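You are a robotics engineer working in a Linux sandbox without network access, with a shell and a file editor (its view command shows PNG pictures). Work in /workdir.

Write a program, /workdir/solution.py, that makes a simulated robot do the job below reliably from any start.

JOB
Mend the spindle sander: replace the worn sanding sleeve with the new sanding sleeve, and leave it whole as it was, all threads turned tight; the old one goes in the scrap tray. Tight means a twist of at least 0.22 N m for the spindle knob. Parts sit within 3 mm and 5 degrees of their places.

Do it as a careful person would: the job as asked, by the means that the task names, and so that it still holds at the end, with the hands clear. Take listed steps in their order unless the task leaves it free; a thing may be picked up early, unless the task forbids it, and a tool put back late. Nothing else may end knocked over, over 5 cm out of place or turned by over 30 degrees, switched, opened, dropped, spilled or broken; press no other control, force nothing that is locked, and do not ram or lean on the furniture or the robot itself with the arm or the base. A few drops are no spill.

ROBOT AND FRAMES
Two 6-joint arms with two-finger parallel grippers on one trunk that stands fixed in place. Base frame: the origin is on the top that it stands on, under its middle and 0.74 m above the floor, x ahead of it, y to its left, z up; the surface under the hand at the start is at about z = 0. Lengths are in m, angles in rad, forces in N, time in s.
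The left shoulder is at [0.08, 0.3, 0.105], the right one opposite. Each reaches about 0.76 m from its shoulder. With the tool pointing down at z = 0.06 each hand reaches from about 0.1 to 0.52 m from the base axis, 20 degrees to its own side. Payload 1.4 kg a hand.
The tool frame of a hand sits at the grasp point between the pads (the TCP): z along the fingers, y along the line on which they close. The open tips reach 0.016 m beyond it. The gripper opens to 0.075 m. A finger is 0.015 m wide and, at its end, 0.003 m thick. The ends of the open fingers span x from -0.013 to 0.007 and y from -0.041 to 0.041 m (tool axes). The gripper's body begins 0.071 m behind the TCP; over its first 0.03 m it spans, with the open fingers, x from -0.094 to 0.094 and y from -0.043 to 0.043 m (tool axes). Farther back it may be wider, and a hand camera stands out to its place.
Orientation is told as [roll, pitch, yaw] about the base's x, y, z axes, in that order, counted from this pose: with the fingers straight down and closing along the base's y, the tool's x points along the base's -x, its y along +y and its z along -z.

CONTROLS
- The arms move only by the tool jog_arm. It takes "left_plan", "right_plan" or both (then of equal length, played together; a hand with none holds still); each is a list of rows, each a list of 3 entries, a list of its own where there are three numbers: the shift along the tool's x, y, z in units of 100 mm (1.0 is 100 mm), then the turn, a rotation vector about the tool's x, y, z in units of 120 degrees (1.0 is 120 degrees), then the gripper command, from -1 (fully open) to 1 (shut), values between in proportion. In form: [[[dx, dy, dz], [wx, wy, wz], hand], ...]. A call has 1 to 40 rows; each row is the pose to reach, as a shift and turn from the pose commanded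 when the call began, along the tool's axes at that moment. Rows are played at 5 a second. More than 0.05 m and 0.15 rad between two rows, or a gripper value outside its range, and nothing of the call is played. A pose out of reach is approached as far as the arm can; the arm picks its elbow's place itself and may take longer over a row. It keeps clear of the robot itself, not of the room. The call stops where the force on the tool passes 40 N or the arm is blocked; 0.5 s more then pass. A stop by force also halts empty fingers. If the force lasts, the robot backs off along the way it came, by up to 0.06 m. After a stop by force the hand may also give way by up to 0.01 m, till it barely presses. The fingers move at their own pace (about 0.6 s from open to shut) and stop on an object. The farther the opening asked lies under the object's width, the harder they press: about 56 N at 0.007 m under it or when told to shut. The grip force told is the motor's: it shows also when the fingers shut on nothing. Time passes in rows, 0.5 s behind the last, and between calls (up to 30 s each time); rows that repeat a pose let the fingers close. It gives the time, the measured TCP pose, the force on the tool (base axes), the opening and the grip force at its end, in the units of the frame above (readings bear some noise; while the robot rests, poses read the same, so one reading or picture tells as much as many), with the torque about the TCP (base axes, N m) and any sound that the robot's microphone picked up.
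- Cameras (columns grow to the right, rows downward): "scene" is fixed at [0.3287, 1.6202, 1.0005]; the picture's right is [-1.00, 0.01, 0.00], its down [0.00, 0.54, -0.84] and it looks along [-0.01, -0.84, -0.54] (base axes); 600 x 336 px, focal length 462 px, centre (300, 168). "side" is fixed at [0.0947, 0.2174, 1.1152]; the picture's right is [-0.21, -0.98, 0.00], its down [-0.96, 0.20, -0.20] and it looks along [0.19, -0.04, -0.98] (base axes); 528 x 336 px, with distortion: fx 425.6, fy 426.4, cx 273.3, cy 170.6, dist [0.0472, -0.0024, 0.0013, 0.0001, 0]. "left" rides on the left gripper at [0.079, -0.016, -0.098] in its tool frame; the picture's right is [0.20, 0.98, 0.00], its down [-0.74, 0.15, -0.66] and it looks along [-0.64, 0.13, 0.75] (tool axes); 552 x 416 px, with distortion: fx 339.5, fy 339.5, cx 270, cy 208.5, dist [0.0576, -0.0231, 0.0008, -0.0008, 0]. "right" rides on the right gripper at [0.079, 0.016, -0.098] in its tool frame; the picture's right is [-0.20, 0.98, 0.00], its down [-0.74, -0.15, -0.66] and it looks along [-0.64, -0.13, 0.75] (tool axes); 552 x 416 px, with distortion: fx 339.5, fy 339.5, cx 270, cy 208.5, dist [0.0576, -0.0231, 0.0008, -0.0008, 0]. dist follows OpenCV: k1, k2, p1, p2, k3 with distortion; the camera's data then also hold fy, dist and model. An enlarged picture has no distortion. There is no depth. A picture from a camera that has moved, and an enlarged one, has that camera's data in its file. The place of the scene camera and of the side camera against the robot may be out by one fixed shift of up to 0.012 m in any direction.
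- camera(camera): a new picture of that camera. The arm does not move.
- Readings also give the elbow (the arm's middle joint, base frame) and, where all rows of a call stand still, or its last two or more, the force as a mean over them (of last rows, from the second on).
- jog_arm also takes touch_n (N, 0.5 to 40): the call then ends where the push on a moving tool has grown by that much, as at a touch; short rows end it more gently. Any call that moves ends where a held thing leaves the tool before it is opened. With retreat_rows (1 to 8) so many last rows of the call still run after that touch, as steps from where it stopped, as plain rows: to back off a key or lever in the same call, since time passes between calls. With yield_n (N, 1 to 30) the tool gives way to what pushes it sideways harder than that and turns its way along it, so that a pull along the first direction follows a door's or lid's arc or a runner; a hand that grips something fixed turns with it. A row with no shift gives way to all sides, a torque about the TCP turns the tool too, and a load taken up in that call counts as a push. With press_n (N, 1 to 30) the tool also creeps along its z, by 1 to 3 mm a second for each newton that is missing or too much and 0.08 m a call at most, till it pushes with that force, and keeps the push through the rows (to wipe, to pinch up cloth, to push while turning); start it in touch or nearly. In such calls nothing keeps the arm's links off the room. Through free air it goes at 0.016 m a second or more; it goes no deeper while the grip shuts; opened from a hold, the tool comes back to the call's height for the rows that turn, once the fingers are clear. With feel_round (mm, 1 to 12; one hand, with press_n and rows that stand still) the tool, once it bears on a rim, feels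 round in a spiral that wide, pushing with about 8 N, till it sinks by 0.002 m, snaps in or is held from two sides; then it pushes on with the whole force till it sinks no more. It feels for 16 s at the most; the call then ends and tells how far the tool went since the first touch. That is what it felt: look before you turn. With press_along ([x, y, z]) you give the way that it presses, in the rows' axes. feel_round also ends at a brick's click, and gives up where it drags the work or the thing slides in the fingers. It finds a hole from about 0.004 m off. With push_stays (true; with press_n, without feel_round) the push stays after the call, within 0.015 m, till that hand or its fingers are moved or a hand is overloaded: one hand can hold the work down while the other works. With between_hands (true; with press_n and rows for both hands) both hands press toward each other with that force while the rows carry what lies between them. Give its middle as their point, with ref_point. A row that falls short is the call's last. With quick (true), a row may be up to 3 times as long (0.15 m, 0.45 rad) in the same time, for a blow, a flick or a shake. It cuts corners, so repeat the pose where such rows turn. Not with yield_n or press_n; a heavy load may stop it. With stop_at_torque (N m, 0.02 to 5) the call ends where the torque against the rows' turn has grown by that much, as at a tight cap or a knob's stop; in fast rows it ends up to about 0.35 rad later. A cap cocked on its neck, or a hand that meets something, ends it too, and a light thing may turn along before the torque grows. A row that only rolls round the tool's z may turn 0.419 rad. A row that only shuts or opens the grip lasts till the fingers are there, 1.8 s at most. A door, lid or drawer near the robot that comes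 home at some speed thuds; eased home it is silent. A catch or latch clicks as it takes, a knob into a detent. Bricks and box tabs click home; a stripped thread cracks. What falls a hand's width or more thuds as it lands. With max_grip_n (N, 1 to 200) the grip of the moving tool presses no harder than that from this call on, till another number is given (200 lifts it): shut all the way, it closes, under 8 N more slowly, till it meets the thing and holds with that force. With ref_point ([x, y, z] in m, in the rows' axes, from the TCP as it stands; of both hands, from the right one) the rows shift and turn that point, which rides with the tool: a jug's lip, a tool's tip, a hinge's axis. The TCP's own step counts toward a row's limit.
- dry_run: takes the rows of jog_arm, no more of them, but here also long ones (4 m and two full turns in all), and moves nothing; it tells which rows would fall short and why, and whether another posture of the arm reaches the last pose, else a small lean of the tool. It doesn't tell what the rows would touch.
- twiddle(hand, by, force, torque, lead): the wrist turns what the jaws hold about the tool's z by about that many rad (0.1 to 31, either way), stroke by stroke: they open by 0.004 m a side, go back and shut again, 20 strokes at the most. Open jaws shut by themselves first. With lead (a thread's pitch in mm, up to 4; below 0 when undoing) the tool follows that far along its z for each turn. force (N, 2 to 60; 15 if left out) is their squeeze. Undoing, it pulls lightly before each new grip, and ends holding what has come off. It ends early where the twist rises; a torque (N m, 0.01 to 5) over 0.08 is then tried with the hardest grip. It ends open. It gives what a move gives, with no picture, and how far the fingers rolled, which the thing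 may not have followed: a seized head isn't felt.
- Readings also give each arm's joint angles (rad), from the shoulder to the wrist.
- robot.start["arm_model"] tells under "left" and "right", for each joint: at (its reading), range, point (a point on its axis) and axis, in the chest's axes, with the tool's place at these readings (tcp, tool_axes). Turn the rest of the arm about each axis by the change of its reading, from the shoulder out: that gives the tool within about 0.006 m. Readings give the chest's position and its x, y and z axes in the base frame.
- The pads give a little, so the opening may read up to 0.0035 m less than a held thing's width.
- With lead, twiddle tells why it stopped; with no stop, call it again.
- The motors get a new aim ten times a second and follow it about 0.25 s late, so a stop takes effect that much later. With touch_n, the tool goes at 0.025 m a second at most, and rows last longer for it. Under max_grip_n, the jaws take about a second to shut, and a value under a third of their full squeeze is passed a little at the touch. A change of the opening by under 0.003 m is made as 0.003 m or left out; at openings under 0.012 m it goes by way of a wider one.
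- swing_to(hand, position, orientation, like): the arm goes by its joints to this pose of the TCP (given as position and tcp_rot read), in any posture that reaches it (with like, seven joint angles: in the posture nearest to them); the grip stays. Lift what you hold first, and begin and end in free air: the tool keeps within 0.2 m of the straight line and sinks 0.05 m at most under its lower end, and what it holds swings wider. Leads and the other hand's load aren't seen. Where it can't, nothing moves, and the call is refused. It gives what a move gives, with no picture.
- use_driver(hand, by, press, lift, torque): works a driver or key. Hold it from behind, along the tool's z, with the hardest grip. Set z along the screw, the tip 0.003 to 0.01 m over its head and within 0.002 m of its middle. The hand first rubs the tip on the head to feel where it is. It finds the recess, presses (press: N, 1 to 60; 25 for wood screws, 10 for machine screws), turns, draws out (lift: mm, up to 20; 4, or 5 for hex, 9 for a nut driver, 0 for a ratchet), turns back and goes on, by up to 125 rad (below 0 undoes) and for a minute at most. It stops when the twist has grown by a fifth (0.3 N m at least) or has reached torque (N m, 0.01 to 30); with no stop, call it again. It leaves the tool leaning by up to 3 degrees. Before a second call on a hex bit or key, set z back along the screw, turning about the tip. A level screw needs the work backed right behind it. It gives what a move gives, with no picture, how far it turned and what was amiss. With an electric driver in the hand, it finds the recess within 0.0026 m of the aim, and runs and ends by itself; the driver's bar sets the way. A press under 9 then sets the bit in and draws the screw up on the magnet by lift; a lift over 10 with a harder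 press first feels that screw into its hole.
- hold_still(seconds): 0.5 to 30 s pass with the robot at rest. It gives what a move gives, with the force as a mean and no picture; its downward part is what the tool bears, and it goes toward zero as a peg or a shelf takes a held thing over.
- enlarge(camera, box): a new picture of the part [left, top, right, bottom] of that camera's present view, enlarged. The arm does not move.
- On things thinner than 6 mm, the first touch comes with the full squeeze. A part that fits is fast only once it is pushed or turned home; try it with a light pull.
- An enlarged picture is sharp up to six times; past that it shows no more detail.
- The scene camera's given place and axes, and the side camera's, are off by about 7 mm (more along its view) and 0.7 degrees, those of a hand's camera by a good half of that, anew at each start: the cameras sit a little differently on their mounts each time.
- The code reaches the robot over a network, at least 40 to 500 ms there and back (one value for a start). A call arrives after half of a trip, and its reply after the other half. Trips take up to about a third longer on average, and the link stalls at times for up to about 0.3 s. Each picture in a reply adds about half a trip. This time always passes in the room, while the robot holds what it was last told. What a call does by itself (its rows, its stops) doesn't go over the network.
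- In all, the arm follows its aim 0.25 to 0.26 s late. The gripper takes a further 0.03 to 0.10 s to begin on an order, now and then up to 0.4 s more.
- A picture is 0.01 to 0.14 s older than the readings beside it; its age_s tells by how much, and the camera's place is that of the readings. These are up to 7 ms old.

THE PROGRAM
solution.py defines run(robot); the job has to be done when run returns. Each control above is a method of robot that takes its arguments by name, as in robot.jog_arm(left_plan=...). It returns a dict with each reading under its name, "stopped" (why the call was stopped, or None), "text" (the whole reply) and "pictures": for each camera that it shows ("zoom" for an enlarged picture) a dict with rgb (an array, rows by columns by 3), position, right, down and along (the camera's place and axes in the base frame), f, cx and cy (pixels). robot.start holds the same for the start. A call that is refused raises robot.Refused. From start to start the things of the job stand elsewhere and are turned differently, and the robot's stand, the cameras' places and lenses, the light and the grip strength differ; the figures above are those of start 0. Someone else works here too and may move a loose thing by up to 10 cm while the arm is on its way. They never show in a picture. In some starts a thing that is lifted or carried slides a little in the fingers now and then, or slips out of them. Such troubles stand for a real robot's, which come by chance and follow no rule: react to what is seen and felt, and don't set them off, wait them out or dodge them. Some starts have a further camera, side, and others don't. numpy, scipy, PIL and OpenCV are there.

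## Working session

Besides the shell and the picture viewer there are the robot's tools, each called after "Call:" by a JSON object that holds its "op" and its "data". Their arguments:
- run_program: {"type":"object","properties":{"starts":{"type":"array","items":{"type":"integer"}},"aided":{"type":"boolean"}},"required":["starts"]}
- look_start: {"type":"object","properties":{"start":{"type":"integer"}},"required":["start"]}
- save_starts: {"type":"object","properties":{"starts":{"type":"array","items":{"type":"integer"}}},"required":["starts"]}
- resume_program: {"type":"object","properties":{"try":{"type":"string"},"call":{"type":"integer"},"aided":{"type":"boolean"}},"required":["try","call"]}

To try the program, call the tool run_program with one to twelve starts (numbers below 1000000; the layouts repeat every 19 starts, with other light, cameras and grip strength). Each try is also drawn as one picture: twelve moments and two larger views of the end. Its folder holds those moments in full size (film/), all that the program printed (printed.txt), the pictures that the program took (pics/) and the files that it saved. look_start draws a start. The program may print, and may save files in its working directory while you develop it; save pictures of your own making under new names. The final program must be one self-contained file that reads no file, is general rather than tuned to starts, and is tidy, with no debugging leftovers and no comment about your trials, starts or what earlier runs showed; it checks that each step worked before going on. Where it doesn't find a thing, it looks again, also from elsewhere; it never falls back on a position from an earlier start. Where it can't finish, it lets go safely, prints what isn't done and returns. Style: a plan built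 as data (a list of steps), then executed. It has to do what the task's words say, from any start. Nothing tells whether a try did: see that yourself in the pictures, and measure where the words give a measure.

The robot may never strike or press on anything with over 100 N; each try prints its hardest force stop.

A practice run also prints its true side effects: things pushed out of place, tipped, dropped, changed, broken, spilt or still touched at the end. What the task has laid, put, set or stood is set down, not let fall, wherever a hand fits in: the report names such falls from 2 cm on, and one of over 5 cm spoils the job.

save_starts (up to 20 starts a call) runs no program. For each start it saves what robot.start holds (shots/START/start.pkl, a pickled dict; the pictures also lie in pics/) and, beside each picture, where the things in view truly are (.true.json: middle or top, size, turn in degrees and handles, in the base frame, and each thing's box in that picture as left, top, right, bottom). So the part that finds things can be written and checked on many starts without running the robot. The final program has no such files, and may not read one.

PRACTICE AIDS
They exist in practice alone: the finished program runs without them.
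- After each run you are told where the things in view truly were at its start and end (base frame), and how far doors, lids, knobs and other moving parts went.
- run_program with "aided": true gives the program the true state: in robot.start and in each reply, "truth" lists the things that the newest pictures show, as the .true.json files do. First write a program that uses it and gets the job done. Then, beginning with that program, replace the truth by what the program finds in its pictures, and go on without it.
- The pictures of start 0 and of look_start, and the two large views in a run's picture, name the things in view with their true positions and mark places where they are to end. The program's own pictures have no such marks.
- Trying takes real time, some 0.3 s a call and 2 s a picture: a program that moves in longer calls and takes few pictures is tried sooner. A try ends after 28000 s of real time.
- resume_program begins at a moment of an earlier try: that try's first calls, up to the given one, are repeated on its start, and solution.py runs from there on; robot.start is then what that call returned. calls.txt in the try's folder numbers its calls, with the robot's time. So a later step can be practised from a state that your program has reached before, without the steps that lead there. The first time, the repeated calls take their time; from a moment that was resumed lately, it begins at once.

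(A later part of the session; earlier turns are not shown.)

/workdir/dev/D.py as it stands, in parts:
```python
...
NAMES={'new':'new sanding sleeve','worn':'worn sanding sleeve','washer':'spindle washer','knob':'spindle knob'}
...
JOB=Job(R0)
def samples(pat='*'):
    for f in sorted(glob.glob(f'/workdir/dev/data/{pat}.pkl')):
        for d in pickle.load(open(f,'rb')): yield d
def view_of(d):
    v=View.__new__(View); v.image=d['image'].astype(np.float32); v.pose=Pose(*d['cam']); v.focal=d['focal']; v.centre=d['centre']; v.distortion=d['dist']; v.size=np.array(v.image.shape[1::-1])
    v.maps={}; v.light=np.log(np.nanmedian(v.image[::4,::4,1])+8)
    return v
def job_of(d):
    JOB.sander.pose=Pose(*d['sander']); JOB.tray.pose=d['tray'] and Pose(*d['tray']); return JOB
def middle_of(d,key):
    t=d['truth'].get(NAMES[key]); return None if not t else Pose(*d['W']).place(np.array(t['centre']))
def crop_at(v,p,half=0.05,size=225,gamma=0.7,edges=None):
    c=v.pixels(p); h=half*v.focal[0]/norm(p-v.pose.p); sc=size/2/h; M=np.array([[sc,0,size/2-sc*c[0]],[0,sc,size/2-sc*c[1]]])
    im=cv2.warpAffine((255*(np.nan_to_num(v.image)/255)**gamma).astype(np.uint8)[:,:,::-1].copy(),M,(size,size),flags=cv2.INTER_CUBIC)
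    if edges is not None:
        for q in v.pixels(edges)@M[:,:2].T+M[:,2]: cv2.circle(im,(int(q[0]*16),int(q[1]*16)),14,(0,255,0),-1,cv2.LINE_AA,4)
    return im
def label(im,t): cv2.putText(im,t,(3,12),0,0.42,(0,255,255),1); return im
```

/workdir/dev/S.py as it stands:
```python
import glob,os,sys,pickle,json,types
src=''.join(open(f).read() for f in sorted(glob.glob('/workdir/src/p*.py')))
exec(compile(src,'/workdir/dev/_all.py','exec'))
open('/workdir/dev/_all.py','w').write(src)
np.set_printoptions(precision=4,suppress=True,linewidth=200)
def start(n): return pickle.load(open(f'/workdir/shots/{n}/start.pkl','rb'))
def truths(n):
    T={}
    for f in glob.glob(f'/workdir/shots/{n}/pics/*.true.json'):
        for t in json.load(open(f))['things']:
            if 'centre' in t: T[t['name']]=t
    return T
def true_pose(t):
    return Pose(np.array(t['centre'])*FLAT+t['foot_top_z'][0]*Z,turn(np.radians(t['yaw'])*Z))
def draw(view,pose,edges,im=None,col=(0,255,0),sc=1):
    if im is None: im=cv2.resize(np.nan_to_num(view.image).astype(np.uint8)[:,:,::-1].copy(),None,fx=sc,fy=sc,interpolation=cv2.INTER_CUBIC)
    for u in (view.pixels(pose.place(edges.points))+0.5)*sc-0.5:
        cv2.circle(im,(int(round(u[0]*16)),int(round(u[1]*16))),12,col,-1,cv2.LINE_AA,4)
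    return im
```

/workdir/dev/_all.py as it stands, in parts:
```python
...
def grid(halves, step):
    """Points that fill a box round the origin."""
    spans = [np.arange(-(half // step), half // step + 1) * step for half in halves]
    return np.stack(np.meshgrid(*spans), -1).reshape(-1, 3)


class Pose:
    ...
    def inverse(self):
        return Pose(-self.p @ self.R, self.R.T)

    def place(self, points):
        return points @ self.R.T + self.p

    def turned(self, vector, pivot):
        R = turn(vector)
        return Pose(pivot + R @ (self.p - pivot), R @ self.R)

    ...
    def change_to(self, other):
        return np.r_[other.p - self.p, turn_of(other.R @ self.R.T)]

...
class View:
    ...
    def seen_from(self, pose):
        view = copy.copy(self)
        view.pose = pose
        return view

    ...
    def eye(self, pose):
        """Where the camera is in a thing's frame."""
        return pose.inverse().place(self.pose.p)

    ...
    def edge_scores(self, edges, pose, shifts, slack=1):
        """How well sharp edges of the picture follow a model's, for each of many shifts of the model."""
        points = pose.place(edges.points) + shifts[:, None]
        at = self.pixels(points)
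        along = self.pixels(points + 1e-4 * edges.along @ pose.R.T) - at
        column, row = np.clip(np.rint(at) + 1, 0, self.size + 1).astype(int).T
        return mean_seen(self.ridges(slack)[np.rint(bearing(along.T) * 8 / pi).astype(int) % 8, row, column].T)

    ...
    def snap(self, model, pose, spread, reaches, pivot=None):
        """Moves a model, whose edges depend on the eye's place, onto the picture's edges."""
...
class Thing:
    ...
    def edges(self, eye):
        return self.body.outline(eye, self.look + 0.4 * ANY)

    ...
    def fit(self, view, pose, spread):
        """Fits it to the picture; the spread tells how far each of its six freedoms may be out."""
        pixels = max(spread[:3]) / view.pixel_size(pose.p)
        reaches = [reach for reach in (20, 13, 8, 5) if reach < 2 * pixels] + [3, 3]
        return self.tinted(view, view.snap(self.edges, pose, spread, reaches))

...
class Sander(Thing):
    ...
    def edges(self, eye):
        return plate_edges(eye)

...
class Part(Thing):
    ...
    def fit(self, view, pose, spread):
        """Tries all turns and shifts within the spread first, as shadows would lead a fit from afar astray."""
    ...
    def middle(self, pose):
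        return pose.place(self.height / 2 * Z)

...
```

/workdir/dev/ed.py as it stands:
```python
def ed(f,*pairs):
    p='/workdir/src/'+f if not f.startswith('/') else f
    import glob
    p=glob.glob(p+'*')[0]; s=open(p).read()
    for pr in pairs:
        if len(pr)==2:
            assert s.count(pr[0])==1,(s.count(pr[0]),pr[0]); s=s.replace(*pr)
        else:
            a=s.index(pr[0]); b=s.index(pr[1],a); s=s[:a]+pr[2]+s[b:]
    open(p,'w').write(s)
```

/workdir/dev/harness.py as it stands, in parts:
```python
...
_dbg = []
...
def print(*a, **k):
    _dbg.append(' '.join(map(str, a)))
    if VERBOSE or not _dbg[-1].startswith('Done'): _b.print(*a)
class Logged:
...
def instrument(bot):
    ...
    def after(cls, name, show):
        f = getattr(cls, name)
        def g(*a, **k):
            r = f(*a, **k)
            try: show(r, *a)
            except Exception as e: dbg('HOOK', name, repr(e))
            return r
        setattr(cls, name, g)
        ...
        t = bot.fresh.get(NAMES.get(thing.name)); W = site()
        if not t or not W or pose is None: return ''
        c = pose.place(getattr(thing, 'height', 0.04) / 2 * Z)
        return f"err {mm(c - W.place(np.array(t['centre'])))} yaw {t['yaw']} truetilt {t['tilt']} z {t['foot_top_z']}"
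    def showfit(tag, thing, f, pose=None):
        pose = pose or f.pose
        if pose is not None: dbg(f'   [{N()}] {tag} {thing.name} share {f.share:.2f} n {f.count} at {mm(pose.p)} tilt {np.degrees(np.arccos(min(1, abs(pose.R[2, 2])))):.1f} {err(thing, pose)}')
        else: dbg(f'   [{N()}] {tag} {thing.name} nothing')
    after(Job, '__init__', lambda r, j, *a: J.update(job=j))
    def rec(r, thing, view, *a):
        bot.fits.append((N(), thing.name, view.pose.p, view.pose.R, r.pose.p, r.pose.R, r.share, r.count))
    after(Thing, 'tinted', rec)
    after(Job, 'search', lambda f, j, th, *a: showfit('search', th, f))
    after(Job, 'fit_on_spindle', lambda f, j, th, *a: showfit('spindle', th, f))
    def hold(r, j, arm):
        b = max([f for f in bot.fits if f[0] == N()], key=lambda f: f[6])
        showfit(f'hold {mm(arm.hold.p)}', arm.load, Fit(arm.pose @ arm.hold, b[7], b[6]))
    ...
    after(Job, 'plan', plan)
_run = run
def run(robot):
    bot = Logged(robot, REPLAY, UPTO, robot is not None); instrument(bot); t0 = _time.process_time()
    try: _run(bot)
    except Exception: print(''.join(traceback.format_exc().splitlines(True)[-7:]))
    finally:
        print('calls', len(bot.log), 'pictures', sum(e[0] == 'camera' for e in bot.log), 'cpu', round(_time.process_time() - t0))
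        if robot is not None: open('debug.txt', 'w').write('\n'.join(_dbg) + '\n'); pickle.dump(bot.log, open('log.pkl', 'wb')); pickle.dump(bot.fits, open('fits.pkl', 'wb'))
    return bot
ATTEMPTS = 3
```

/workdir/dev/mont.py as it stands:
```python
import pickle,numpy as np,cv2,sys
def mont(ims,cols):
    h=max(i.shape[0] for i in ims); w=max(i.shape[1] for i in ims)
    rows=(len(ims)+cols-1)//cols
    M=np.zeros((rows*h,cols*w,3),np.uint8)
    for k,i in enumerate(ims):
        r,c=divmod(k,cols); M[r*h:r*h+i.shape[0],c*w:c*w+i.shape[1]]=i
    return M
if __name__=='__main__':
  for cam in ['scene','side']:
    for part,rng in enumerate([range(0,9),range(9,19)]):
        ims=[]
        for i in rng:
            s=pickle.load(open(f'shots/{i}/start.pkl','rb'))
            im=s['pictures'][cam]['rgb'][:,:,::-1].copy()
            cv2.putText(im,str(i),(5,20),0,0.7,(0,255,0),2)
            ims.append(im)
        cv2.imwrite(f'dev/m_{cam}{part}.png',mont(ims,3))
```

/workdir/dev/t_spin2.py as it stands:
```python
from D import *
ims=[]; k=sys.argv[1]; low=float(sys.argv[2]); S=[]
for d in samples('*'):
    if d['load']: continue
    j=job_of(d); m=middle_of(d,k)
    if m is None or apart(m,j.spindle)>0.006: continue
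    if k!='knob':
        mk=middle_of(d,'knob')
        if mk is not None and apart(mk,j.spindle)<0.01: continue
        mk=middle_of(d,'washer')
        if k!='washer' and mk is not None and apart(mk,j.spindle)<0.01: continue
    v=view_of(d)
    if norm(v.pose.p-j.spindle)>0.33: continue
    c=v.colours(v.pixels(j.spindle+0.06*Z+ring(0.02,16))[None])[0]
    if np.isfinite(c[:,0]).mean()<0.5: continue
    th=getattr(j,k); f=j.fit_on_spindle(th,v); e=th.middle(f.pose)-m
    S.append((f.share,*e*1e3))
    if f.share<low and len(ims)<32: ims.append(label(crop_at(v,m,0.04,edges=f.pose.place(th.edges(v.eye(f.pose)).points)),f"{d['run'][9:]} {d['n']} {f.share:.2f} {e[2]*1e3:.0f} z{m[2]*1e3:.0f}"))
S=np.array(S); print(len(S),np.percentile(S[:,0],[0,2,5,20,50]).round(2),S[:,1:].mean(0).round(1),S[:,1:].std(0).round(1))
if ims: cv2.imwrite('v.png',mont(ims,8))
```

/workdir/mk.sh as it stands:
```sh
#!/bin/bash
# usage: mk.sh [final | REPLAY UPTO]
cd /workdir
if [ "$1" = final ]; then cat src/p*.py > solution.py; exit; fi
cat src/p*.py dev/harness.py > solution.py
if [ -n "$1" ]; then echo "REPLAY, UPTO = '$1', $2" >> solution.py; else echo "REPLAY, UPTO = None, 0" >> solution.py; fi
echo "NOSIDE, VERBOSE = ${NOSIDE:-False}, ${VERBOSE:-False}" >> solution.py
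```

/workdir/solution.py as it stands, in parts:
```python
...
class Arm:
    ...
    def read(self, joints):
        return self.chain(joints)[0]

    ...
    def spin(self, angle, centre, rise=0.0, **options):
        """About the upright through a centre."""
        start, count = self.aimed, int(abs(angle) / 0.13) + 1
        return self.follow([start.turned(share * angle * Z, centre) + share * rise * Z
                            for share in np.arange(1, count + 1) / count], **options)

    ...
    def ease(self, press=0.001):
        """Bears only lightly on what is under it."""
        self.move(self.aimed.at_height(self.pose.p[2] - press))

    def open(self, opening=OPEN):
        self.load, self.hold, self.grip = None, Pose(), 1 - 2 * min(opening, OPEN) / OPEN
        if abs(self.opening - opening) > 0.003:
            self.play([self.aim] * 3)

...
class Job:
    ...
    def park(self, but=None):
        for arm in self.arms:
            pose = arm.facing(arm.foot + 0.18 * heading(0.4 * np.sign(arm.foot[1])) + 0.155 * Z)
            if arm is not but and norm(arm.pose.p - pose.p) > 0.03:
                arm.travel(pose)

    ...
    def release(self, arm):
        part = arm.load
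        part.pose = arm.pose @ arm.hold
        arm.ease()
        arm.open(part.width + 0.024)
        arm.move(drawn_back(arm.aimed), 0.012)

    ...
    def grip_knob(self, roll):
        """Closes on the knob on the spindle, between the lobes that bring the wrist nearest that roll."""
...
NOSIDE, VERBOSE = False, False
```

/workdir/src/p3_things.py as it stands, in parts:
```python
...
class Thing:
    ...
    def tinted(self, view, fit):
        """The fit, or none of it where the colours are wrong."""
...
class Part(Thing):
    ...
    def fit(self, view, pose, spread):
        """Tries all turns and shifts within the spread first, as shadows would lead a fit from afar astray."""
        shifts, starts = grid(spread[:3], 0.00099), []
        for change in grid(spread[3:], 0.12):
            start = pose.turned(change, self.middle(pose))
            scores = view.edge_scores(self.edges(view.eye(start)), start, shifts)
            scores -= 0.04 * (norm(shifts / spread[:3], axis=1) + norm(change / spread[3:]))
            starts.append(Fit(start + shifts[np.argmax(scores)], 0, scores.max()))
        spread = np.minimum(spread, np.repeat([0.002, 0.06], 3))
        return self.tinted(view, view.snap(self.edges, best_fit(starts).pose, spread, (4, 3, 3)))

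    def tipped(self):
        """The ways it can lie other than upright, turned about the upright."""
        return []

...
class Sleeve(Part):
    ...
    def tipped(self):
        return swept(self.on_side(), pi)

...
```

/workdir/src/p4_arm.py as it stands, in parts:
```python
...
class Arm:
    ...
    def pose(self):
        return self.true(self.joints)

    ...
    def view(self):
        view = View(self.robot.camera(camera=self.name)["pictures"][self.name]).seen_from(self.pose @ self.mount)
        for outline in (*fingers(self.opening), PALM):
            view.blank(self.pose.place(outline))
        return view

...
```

```bash
cd /workdir; grep -h -E "hold \[|slipped|plan .* grip" runs/027*/debug.txt | cut -c1-150; for f in runs/02[25]*/debug.txt; do echo $f $(grep -E "hold \[" $f | sed -E 's/.*hold \[([^]]*)\] ([a-z]+).*/\2:\1;/' | tr -s ' ' | tr '\n' ' ') $(grep -c slipped $f); done
```

```text
   [152] hold [ 0.2  0.  21. ] knob share 0.77 n 27 at [ 234.2 -136.2   85.1] tilt 0.3 err [-1.1 -0.5 -0.7] yaw -165.0 truetilt 0 z [0.085, 0.113]
   [168] plan washer right grip [ 0.  0. 13.] tilt 0 from [266.8 -36.2  59. ] roll -0.09 to [ 301.2 -135.7   14. ] roll -0.06
lay the washer aside: the washer slipped out of the fingers
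   [193] plan washer right grip [ 0.  0. 13.] tilt 0 from [266.2 -35.6  58.5] roll -0.11 to [ 301.2 -135.7   14. ] roll -0.07
   [209] hold [-0.3 -0.1 11.3] washer share 0.88 n 60 at [ 302.4 -132.6   89.6] tilt 0.3 err [ 0.2  0.1 -0.3] yaw -104.0 truetilt 0 z [0.09, 0.094]
   [226] plan worn sleeve left grip [ 0.  0. 34.] tilt 0 from [266.8 -36.2   8. ] roll -0.00 to [343.3 273.7   4. ] roll 0.09
   [248] hold [ 0.4  0.2 31.3] worn sleeve share 0.76 n 66 at [341.7 272.1  83.6] tilt 0.6 err [-1.4  1.  -2.1] yaw -31.0 truetilt 0 z [0.086, 0.137]
   [268] plan new sleeve right grip [ 0.  0. 34.] tilt 0 from [ 359.2 -232.3   -2.5] roll 0.03 to [266.8 -36.2   8. ] roll -0.11
   [288] hold [-0.3 -0.3 31.8] new sleeve share 0.69 n 57 at [264.4 -37.5  63.2] tilt 0.8 err [ 0.6  0.  -0.5] yaw -178.0 truetilt 1 z [0.063, 0.115]
   [308] plan washer right grip [ 0.  0. 13.] tilt 0 from [ 301.2 -137.    13.8] roll -0.06 to [266.8 -36.2  59. ] roll -0.11
   [327] hold [ 0.3  0.1 17.6] washer share 0.66 n 34 at [264.9 -36.6  73.6] tilt 5.4 err [-0.  -0.5 -2.3] yaw -90.0 truetilt 1 z [0.075, 0.08]
   [342] hold [ 0.7  0.  15.5] washer share 0.78 n 54 at [267.9 -34.7  79.5] tilt 6.1 err [-0.7 -0.4  0.6] yaw -90.0 truetilt 6 z [0.076, 0.087]
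   [358] plan knob right grip [ 0.  0. 22.] tilt 0 from [ 236.3 -137.9   15.6] roll 0.29 to [266.8 -36.2  70. ] roll 1.46
   [376] hold [-0.1  0.5 22.8] knob share 0.59 n 25 at [265.8 -37.7  76.3] tilt 0.7 err [ 0.1 -0.4 -1.4] yaw -92.0 truetilt 0 z [0.077, 0.105]
   [158] hold [ 1.5  0.  22. ] knob share 0.75 n 28 at [ 231.1 -124.9   83.9] tilt 0.3 err [-0.8 -1.5 -0.9] yaw -165.0 truetilt 0 z [0.084, 0.112]
   [174] plan washer right grip [ 0.  0. 13.] tilt 0 from [265.  -25.1  59. ] roll -0.12 to [ 298.8 -124.8   14. ] roll -0.09
   [192] hold [-0.4  0.1  9.8] washer share 0.87 n 61 at [ 298.9 -123.2   91.2] tilt 0.3 err [ 0.1 -0.4 -0.7] yaw -105.0 truetilt 0 z [0.091, 0.096]
   [209] plan worn sleeve left grip [ 0.  0. 34.] tilt 0 from [265.  -25.1   8. ] roll -0.03 to [390.9 259.2   4. ] roll -0.12
   [232] hold [-0.1  0.2 33.6] worn sleeve share 0.75 n 67 at [392.2 265.9  87. ] tilt 0.4 err [ 1.8  1.1 -1.7] yaw -45.0 truetilt 1 z [0.088, 0.139]
   [251] plan new sleeve right grip [ 0.  0. 34.] tilt 0 from [456.4 -48.4  -1.5] roll 1.81 to [265.  -25.1   8. ] roll -0.13
   [270] hold [-0.9 -0.3 32.5] new sleeve share 0.74 n 63 at [266.4 -25.2  61.9] tilt 0.6 err [-0.4  0.1 -0.8] yaw 5.0 truetilt 1 z [0.062, 0.113]
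   [294] plan washer right grip [ 0.  0. 13.] tilt 0 from [ 299.9 -124.8   13.8] roll -0.08 to [265.  -25.1  59. ] roll 0.13
   [313] hold [ 0.6  0.  15.6] washer share 0.84 n 56 at [263.4 -25.   76.5] tilt 0.6 err [-0.6  0.1  0.6] yaw -75.0 truetilt 1 z [0.076, 0.081]
   [333] plan knob right grip [ 0.  0. 22.] tilt 0 from [ 234.5 -126.    14.9] roll 0.28 to [265.  -25.1  70. ] roll 1.70
   [351] hold [-0.5  0.3 21.1] knob share 0.63 n 23 at [264.  -26.1  77.3] tilt 0.7 err [ 0.  -0.8 -1.4] yaw -76.0 truetilt 1 z [0.077, 0.106]
   [152] hold [ 0.3 -0.1 20.7] knob share 0.69 n 28 at [ 241.2 -144.5   83.5] tilt 0.5 err [-0.5 -0.6 -1.2] yaw 163.0 truetilt 0 z [0.084, 0.112]
   [168] plan washer right grip [ 0.  0. 13.] tilt 0 from [271.2 -43.7  59. ] roll -0.09 to [ 307.8 -142.5   14. ] roll -0.09
   [185] hold [-0.6 -0.  13.8] washer share 0.88 n 60 at [ 308.5 -140.3   84.8] tilt 0.4 err [-0.3  0.1 -0.1] yaw -105.0 truetilt 0 z [0.085, 0.089]
   [203] plan worn sleeve left grip [ 0.  0. 34.] tilt 0 from [271.2 -43.7   8. ] roll -0.03 to [239.  307.6   4. ] roll -0.12
   [225] hold [-0.1  0.2 31.7] worn sleeve share 0.77 n 65 at [237.  311.4  85.2] tilt 0.3 err [-1.3  2.2 -1.5] yaw -30.0 truetilt 1 z [0.086, 0.138]
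   [248] plan new sleeve right grip [ 0.  0. 34.] tilt 0 from [ 154.4 -231.    -0.7] roll -0.46 to [271.2 -43.7   8. ] roll -0.13
   [267] hold [-0.5 -0.4 32.9] new sleeve share 0.71 n 61 at [271.6 -44.2  63. ] tilt 0.5 err [ 0.5 -0.4 -0.7] yaw -50.0 truetilt 0 z [0.063, 0.114]
   [291] plan washer right grip [ 0.  0. 13.] tilt 0 from [ 307.  -143.4   13.9] roll -0.09 to [271.2 -43.7  59. ] roll -0.13
   [312] hold [ 0.5  0.  16. ] washer share 0.73 n 56 at [269.5 -43.2  76.7] tilt 0.6 err [-0.7 -0.4 -0.2] yaw -91.0 truetilt 0 z [0.076, 0.081]
   [331] plan knob right grip [ 0.  0. 22.] tilt 0 from [ 241.9 -145.6   14.4] roll -0.24 to [271.2 -43.7  70. ] roll 1.44
   [349] hold [-0.5  0.1 20.7] knob share 0.63 n 20 at [270.8 -44.   75.8] tilt 0.6 err [-0.4 -0.4 -0.9] yaw -92.0 truetilt 1 z [0.076, 0.104]
runs/025_start0/debug.txt 0
runs/025_start1/debug.txt 0
runs/025_start12/debug.txt 0
runs/025_start13/debug.txt 0
runs/025_start14/debug.txt 0
runs/025_start15/debug.txt 0
runs/025_start16/debug.txt 0
runs/025_start2/debug.txt 0
runs/025_start4/debug.txt 0
runs/025_start6/debug.txt 0
runs/025_start7/debug.txt 0
runs/025_start8/debug.txt 0
```

```bash
cd /workdir; sed -n '/\[308\] plan washer/,/Done: put the washer back/p' runs/027_start1/debug.txt; python3 - <<'EOF'
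s=open('/workdir/dev/harness.py').read()
s=s.replace("""    try: _run(bot)
""","""    try:
        _run(bot)
        if PROBE and _dbg[-1].startswith('Done: take the hands'): probe(bot)
""")
s=s.replace("after(Job, '__init__', lambda r, j, *a: J.update(job=j))","after(Job, '__init__', lambda r, j, *a: (J.update(job=j), setattr(bot, 'job', j)))")
s=s.replace("_run = run\n","""def probe(bot):
    job = bot.job; arm = job.grip_knob(pi / 2); arm.ease(); out = []
    def yaw():
        bot.camera(camera=arm.name); return bot.fresh.get('spindle knob', {}).get('yaw')
    y0 = yaw()
    for i in range(12):
        arm.spin(-0.05, job.spindle); r = bot.hold_still(seconds=0.5)
        y = yaw(); out.append(f"{-r[arm.name + '_torque'][2]:.2f}/{(y0 - y + 180) % 360 - 180:.0f}")
        if (y0 - y + 180) % 360 - 180 > 5: break
    print('probe', y0, ' '.join(out)); job.release(arm); job.park()
_run = run
""")
s=s.replace("ATTEMPTS = 3\n","ATTEMPTS = 5\n")
open('/workdir/dev/harness.py','w').write(s)
s=open('/workdir/mk.sh').read()
s=s.replace('echo "NOSIDE, VERBOSE = ${NOSIDE:-False}, ${VERBOSE:-False}"','echo "NOSIDE, VERBOSE, PROBE = ${NOSIDE:-False}, ${VERBOSE:-False}, ${PROBE:-False}"')
open('/workdir/mk.sh','w').write(s)
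EOF
PROBE=True ./mk.sh; tail -3 solution.py; cd dev; python3 ov.py 027_start1,027_start2,027_start14 "name=='washer' and n>280" 300
```

```text
   [308] plan washer right grip [ 0.  0. 13.] tilt 0 from [ 301.2 -137.    13.8] roll -0.06 to [266.8 -36.2  59. ] roll -0.11
   [313] sight right n 93 [ 1.3 -0.6  1.5] [ 0.28  0.08 -0.08]
   [313] search washer share 0.95 n 71 at [ 301.2 -137.    13.9] tilt 0.1 err [-0.  -0.3 -0. ] yaw -105.0 truetilt 0 z [0.014, 0.018]
   [319] lower left 2.5 lag [0.6 1.1 7.7] miss [-0.4 -0.6 -2.5]
   [320] search washer share 0.98 n 81 at [ 301.7 -136.    13.3] tilt 0.1 err [ 0.4  0.7 -0.6] yaw -105.0 truetilt 0 z [0.014, 0.018]
   [322] closed right on washer 0.0447
   [326] settled [ 0.5 -0.5 -0.1]
   [327] sight right n 153 [-1.3 -0.9 -1.8] [-0.4  -0.06 -0.02]
   [327] hold [ 0.3  0.1 17.6] washer share 0.66 n 34 at [264.9 -36.6  73.6] tilt 5.4 err [-0.  -0.5 -2.3] yaw -90.0 truetilt 1 z [0.075, 0.08]
   [333] settled [-0.5 -0.4 -0.6]
   [338] lower left 9.0 lag [1.  1.4 6. ] miss [-0.6 -0.7 -9. ]
   [341] settled [-0.5  0.2 -0.1]
   [342] sight right n 153 [0.6 1.7 0.3] [ 0.13 -0.15  0.05]
   [342] hold [ 0.7  0.  15.5] washer share 0.78 n 54 at [267.9 -34.7  79.5] tilt 6.1 err [-0.7 -0.4  0.6] yaw -90.0 truetilt 6 z [0.076, 0.087]
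   [345] settled [ 0.4  0.2 -0.4]
   [351] lower left 0.7 lag [-0.5  1.1  0.1] miss [-0.3 -0.2 -0.7]
   [352] lower left 4.7 lag [-0.3  1.6  4.8] miss [-0.3 -0.7 -4.7]
   [356] sight right n 185 [-0.2 -0.5  0.2] [ 0.01  0.17 -0.05]
   [356] spindle washer share 0.79 n 58 at [266.5 -37.2  59. ] tilt 0.0 err [-0.3  0.   0.1] yaw -90.0 truetilt 0 z [0.059, 0.063]
Done: put the washer back
ATTEMPTS = 5
REPLAY, UPTO = None, 0
NOSIDE, VERBOSE, PROBE = False, False, True
13
```

View /workdir/dev/v.png

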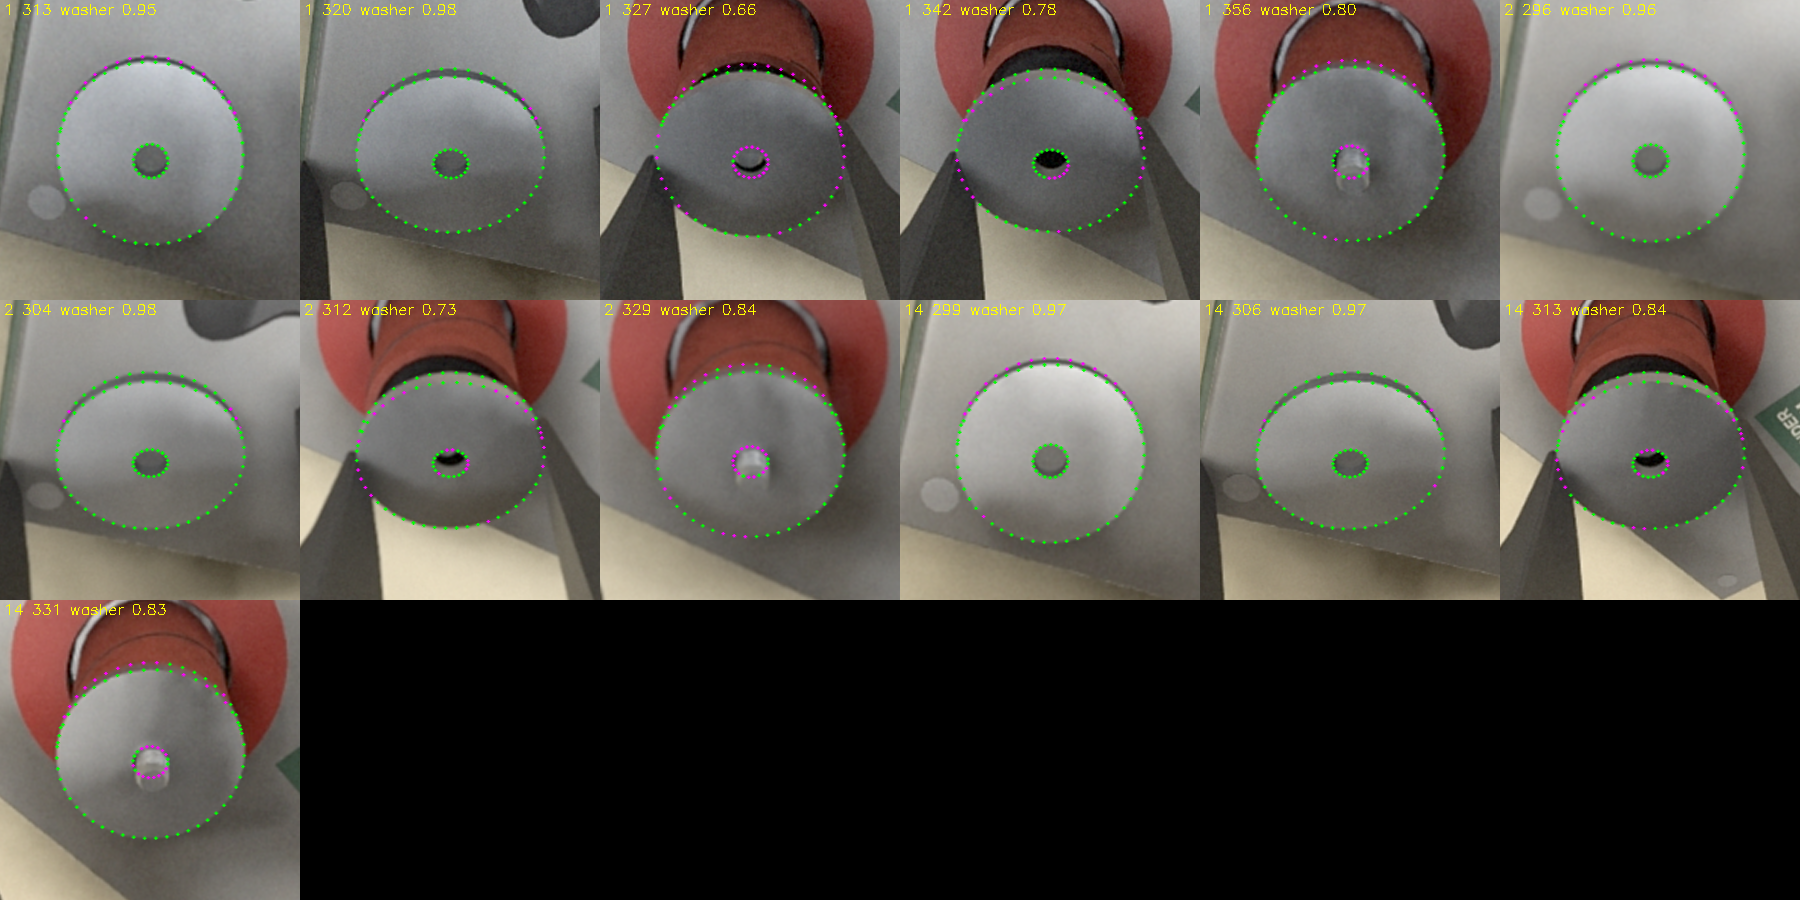

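```bash
cd /workdir/dev; export OPENBLAS_NUM_THREADS=1; python3 dump.py 027_start1 027_start2 027_start14 >/dev/null; ls data; cat > t_hold.py <<'EOF'
from D import *
res={}; ims=[]
rng=np.random.default_rng(0)
for d in samples(sys.argv[1]):
    if not d['load']: continue
    k=[k for k in NAMES if getattr(JOB,k).name==d['load']][0]; th=getattr(JOB,k)
    v=view_of(d); j=job_of(d); tool=Pose(*d['tool']); hold=Pose(*d['hold'])
    hold=hold+-th.middle(hold)*Y
    v=v.seen_from(tool.inverse()@v.pose)
    m=middle_of(d,k)
    if m is None: continue
    m=tool.inverse().place(m); tt=d['truth'][NAMES[k]]['tilt']
    spread=eval(sys.argv[2])
    for off in (0,1,1,1):
        h0=hold+rng.uniform(-1,1,3)*[0.002,0,0.006]*off
        f=th.fit(v,h0,spread); e=th.middle(f.pose)-m; et=abs(np.degrees(np.arccos(min(1,abs((tool@f.pose).R[2,2]))))-tt)
        res.setdefault((k,off),[]).append((f.share,*e*1e3,et))
        if (f.share<0.58 or norm(e)>0.004 or et>3) and len(ims)<32: ims.append(label(crop_at(v,m,0.04,edges=f.pose.place(th.edges(v.eye(f.pose)).points)),f"{d['run'][9:]} {d['n']} {k} {off} {f.share:.2f} {norm(e)*1e3:.0f} {et:.0f}"))
for k in sorted(res):
    r=np.array(res[k]); print(k,len(r),np.percentile(r[:,0],[0,5,50,100]).round(2),r[:,1:].mean(0).round(1),r[:,1:].std(0).round(1),abs(r[:,1:]).max(0).round(1),(r[:,4]>3).sum())
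if ims: cv2.imwrite('v.png',mont(ims,8))
EOF
time python3 t_hold.py '*' "[0.004, 0.001, 0.014, 0.02, 0.3, 0.02]"
```

```text
022_start0.pkl
022_start1.pkl
022_start12.pkl
022_start14.pkl
022_start15.pkl
022_start18.pkl
022_start2.pkl
022_start3.pkl
022_start4.pkl
022_start5.pkl
022_start6.pkl
022_start7.pkl
026_start14.pkl
026_start2.pkl
027_start1.pkl
027_start14.pkl
027_start2.pkl
('knob', 0) 22 [0.57 0.59 0.71 0.83] [0.9 0.1 0.9 0.4] [0.4 0.4 0.4 0.2] [1.7 0.8 1.8 0.8] 0
('knob', 1) 66 [0.57 0.58 0.72 0.83] [0.9 0.1 0.9 0.4] [0.5 0.4 0.5 0.2] [1.7 0.8 1.8 0.8] 0
('new', 0) 12 [0.69 0.69 0.72 0.76] [-0.  -0.2  0.5  0.4] [0.3 0.3 0.3 0.1] [0.5 0.6 0.9 0.6] 0
('new', 1) 36 [0.69 0.69 0.72 0.76] [-0.  -0.2  0.5  0.4] [0.3 0.3 0.3 0.1] [0.6 0.6 0.9 0.6] 0
('washer', 0) 20 [0.66 0.66 0.84 0.89] [ 0.5 -0.   0.5  0.9] [0.6 0.3 0.7 1.5] [2.3 0.6 2.3 6.1] 2
('washer', 1) 60 [0.   0.58 0.84 0.89] [ 0.5 -0.   0.8  1.4] [0.6 0.3 0.9 2.1] [2.4 0.6 3.8 6.8] 12
('worn', 0) 22 [0.74 0.75 0.76 0.78] [0.6 2.9 1.4 0.7] [1.  2.2 0.9 0.7] [1.8 9.3 2.5 2.7] 0
('worn', 1) 66 [0.74 0.75 0.76 0.78] [0.7 2.9 1.3 0.7] [1.  2.2 1.1 0.7] [1.8 9.3 2.5 2.7] 0
real	0m17.232s
user	0m16.557s
sys	0m0.616s
```

```bash
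cd /workdir/dev; export OPENBLAS_NUM_THREADS=1; python3 t_spin2.py '*' 2>&1 | tail -12; cp ../src/p3_things.py /tmp/p3.bak; python3 - <<'EOF'
from ed import ed
ed('p3',("        shifts, starts = grid(spread[:3], 0.00099), []","    def tipped(self):\n        \"\"\"The ways","""        shifts, fits = grid(spread[:3], 0.00099), []
        for change in grid(spread[3:], 0.12):
            start = pose.turned(change, self.middle(pose))
            scores = view.edge_scores(self.edges(view.eye(start)), start, shifts)
            start += shifts[np.argmax(scores - 0.04 * norm(shifts / spread[:3], axis=1))]
            fits.append(view.snap(self.edges, start, np.minimum(spread, np.repeat([0.002, 0.06], 3)), (4, 3, 3)))
        return self.tinted(view, max(fits, key=lambda fit: fit.share + fit.count / 200
                                     - 0.04 * norm(pose.change_to(fit.pose)[3:] / spread[3:])))

"""))
EOF
time python3 t_hold.py '*' "[0.004, 0.001, 0.014, 0.02, 0.3, 0.02]"; python3 t_spin2.py '*' 2>&1 | tail -12
```

```text
Traceback (most recent call last):
  File "/workdir/dev/t_spin2.py", line 2, in <module>
    ims=[]; k=sys.argv[1]; low=float(sys.argv[2]); S=[]
                                     ~~~~~~~~^^^
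IndexError: list index out of range
('knob', 0) 22 [0.57 0.6  0.72 0.83] [0.6 0.1 1.2 0.9] [1.2 0.5 1.1 2.5] [ 4.6  0.8  6.  12.1] 1
('knob', 1) 66 [0.57 0.59 0.72 0.83] [0.7 0.  1.1 0.8] [1.1 0.5 1.1 2.2] [ 4.7  0.8  6.2 12.1] 3
('new', 0) 12 [0.69 0.69 0.72 0.76] [-0.  -0.2  0.5  0.4] [0.3 0.3 0.3 0.1] [0.5 0.6 0.9 0.6] 0
('new', 1) 36 [0.69 0.69 0.72 0.76] [-0.  -0.2  0.5  0.4] [0.3 0.3 0.3 0.1] [0.6 0.6 0.9 0.6] 0
('washer', 0) 20 [0.64 0.67 0.85 0.9 ] [ 0.5 -0.   0.4  0.7] [0.7 0.3 0.8 0.5] [2.  0.6 1.8 1.7] 0
('washer', 1) 60 [0.63 0.67 0.85 0.9 ] [ 0.4 -0.1  0.6  0.7] [0.7 0.3 0.9 0.4] [2.2 0.7 2.5 2. ] 0
('worn', 0) 22 [0.74 0.75 0.76 0.78] [0.6 2.9 1.4 0.7] [1.  2.2 0.9 0.7] [1.8 9.3 2.5 2.7] 0
('worn', 1) 66 [0.74 0.75 0.76 0.78] [0.6 2.9 1.4 0.7] [1.  2.2 1.  0.7] [1.8 9.3 2.5 2.7] 0
Traceback (most recent call last):
  File "/workdir/dev/t_spin2.py", line 2, in <module>
    ims=[]; k=sys.argv[1]; low=float(sys.argv[2]); S=[]
                                     ~~~~~~~~^^^
IndexError: list index out of range
real	0m24.628s
user	0m24.201s
sys	0m0.408s
```

```bash
cd /workdir/dev; export OPENBLAS_NUM_THREADS=1; python3 - <<'EOF'
from ed import ed
ed('p3',("        shifts, fits = grid(spread[:3], 0.00099), []","    def tipped(self):\n        \"\"\"The ways","""        shifts, rated = grid(spread[:3], 0.00099), []
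        for change in grid(spread[3:], 0.12):
            start = pose.turned(change, self.middle(pose))
            scores = view.edge_scores(self.edges(view.eye(start)), start, shifts)
            start += shifts[np.argmax(scores - 0.04 * norm(shifts / spread[:3], axis=1))]
            fit = view.snap(self.edges, start, np.minimum(spread, np.repeat([0.002, 0.06], 3)), (4, 3, 3))
            rated.append((fit.share + fit.count / 200 - 0.1 * norm(change[:2] / spread[3:5]), fit))
        return self.tinted(view, max(rated, key=lambda pair: pair[0])[1])

"""))
EOF
time python3 t_hold.py '*' "[0.004, 0.001, 0.014, 0.02, 0.3, 0.02]";  cat t_spin.py
```

```text
('knob', 0) 22 [0.57 0.59 0.71 0.83] [0.9 0.1 0.9 0.4] [0.4 0.4 0.4 0.2] [1.7 0.8 1.8 0.8] 0
('knob', 1) 66 [0.57 0.58 0.72 0.83] [0.9 0.1 0.9 0.4] [0.5 0.4 0.5 0.2] [1.7 0.8 1.8 0.8] 0
('new', 0) 12 [0.69 0.69 0.72 0.76] [-0.  -0.2  0.5  0.4] [0.3 0.3 0.3 0.1] [0.5 0.6 0.9 0.6] 0
('new', 1) 36 [0.69 0.69 0.72 0.76] [-0.  -0.2  0.5  0.4] [0.3 0.3 0.3 0.1] [0.6 0.6 0.9 0.6] 0
('washer', 0) 20 [0.63 0.67 0.85 0.89] [ 0.5 -0.   0.4  0.5] [0.6 0.3 0.6 0.3] [2.3 0.6 1.8 1.4] 0
('washer', 1) 60 [0.63 0.67 0.84 0.89] [ 0.5 -0.   0.3  0.5] [0.6 0.3 0.6 0.3] [2.4 0.6 1.7 1.5] 0
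('worn', 0) 22 [0.74 0.75 0.76 0.78] [0.6 2.9 1.4 0.7] [1.  2.2 0.9 0.7] [1.8 9.3 2.5 2.7] 0
('worn', 1) 66 [0.74 0.75 0.76 0.78] [0.7 2.9 1.3 0.7] [1.  2.2 1.1 0.7] [1.8 9.3 2.5 2.7] 0
from D import *
import time
res={}
ims=[]
for d in samples(sys.argv[1]):
    v=view_of(d); j=job_of(d); v.blank(Pose(*d["tool"]).place(PALM))
    if norm(v.pose.p-j.spindle)>0.33: continue
    c=v.colours(v.pixels(j.spindle+0.06*Z+ring(0.02,16))[None])[0]
    if np.isfinite(c[:,0]).mean()<0.5: continue
    on={k:(middle_of(d,k) is not None and apart(middle_of(d,k),j.spindle)<0.006 and d['load']!=getattr(j,k).name) for k in NAMES}
    if d['load']: continue
    state=''.join(k[0].upper() if k!='worn' else 'O' for k in NAMES if on[k])
    for k in NAMES:
        th=getattr(j,k); f=j.fit_on_spindle(th,v)
        res.setdefault((k,on[k],state),[]).append(f.share)
for k in sorted(res): print(k,len(res[k]),np.percentile(res[k],[0,5,50,95,100]).round(2))
real	0m25.509s
user	0m25.143s
sys	0m0.334s
```

```bash
cd /workdir/dev; export OPENBLAS_NUM_THREADS=1; time python3 t_spin.py '02[67]*'; cd ..; PROBE=True ./mk.sh
```

```text
('knob', np.False_, 'N') 13 [0.   0.   0.   0.2  0.29]
('knob', np.False_, 'NW') 7 [0.  0.  0.  0.3 0.3]
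('knob', np.False_, 'O') 15 [0.   0.   0.   0.08 0.27]
('knob', np.False_, 'OW') 17 [0.   0.   0.   0.33 0.33]
('knob', True, 'NWK') 45 [0.68 0.71 0.78 0.86 0.89]
('knob', True, 'OWK') 80 [0.76 0.79 0.85 0.97 0.98]
('new', np.False_, 'O') 15 [0. 0. 0. 0. 0.]
('new', np.False_, 'OW') 17 [0. 0. 0. 0. 0.]
('new', np.False_, 'OWK') 80 [0. 0. 0. 0. 0.]
('new', True, 'N') 13 [0.65 0.76 0.96 0.97 0.97]
('new', True, 'NW') 7 [0.35 0.36 0.48 0.57 0.6 ]
('new', True, 'NWK') 45 [0.41 0.43 0.47 0.52 0.52]
('washer', np.False_, 'N') 13 [0. 0. 0. 0. 0.]
('washer', np.False_, 'O') 15 [0.   0.   0.   0.55 0.56]
('washer', True, 'NW') 7 [0.67 0.69 0.81 0.83 0.84]
('washer', True, 'NWK') 45 [0.   0.   0.56 0.65 0.67]
('washer', True, 'OW') 17 [0.61 0.64 0.76 0.83 0.84]
('washer', True, 'OWK') 80 [0.   0.   0.46 0.55 0.64]
('worn', np.False_, 'N') 13 [0. 0. 0. 0. 0.]
('worn', np.False_, 'NW') 7 [0. 0. 0. 0. 0.]
('worn', np.False_, 'NWK') 45 [0. 0. 0. 0. 0.]
('worn', True, 'O') 15 [0.8  0.82 0.92 0.95 0.96]
('worn', True, 'OW') 17 [0.   0.33 0.46 0.58 0.64]
('worn', True, 'OWK') 80 [0.4  0.43 0.5  0.55 0.58]
real	0m46.049s
user	0m45.246s
sys	0m0.776s
```

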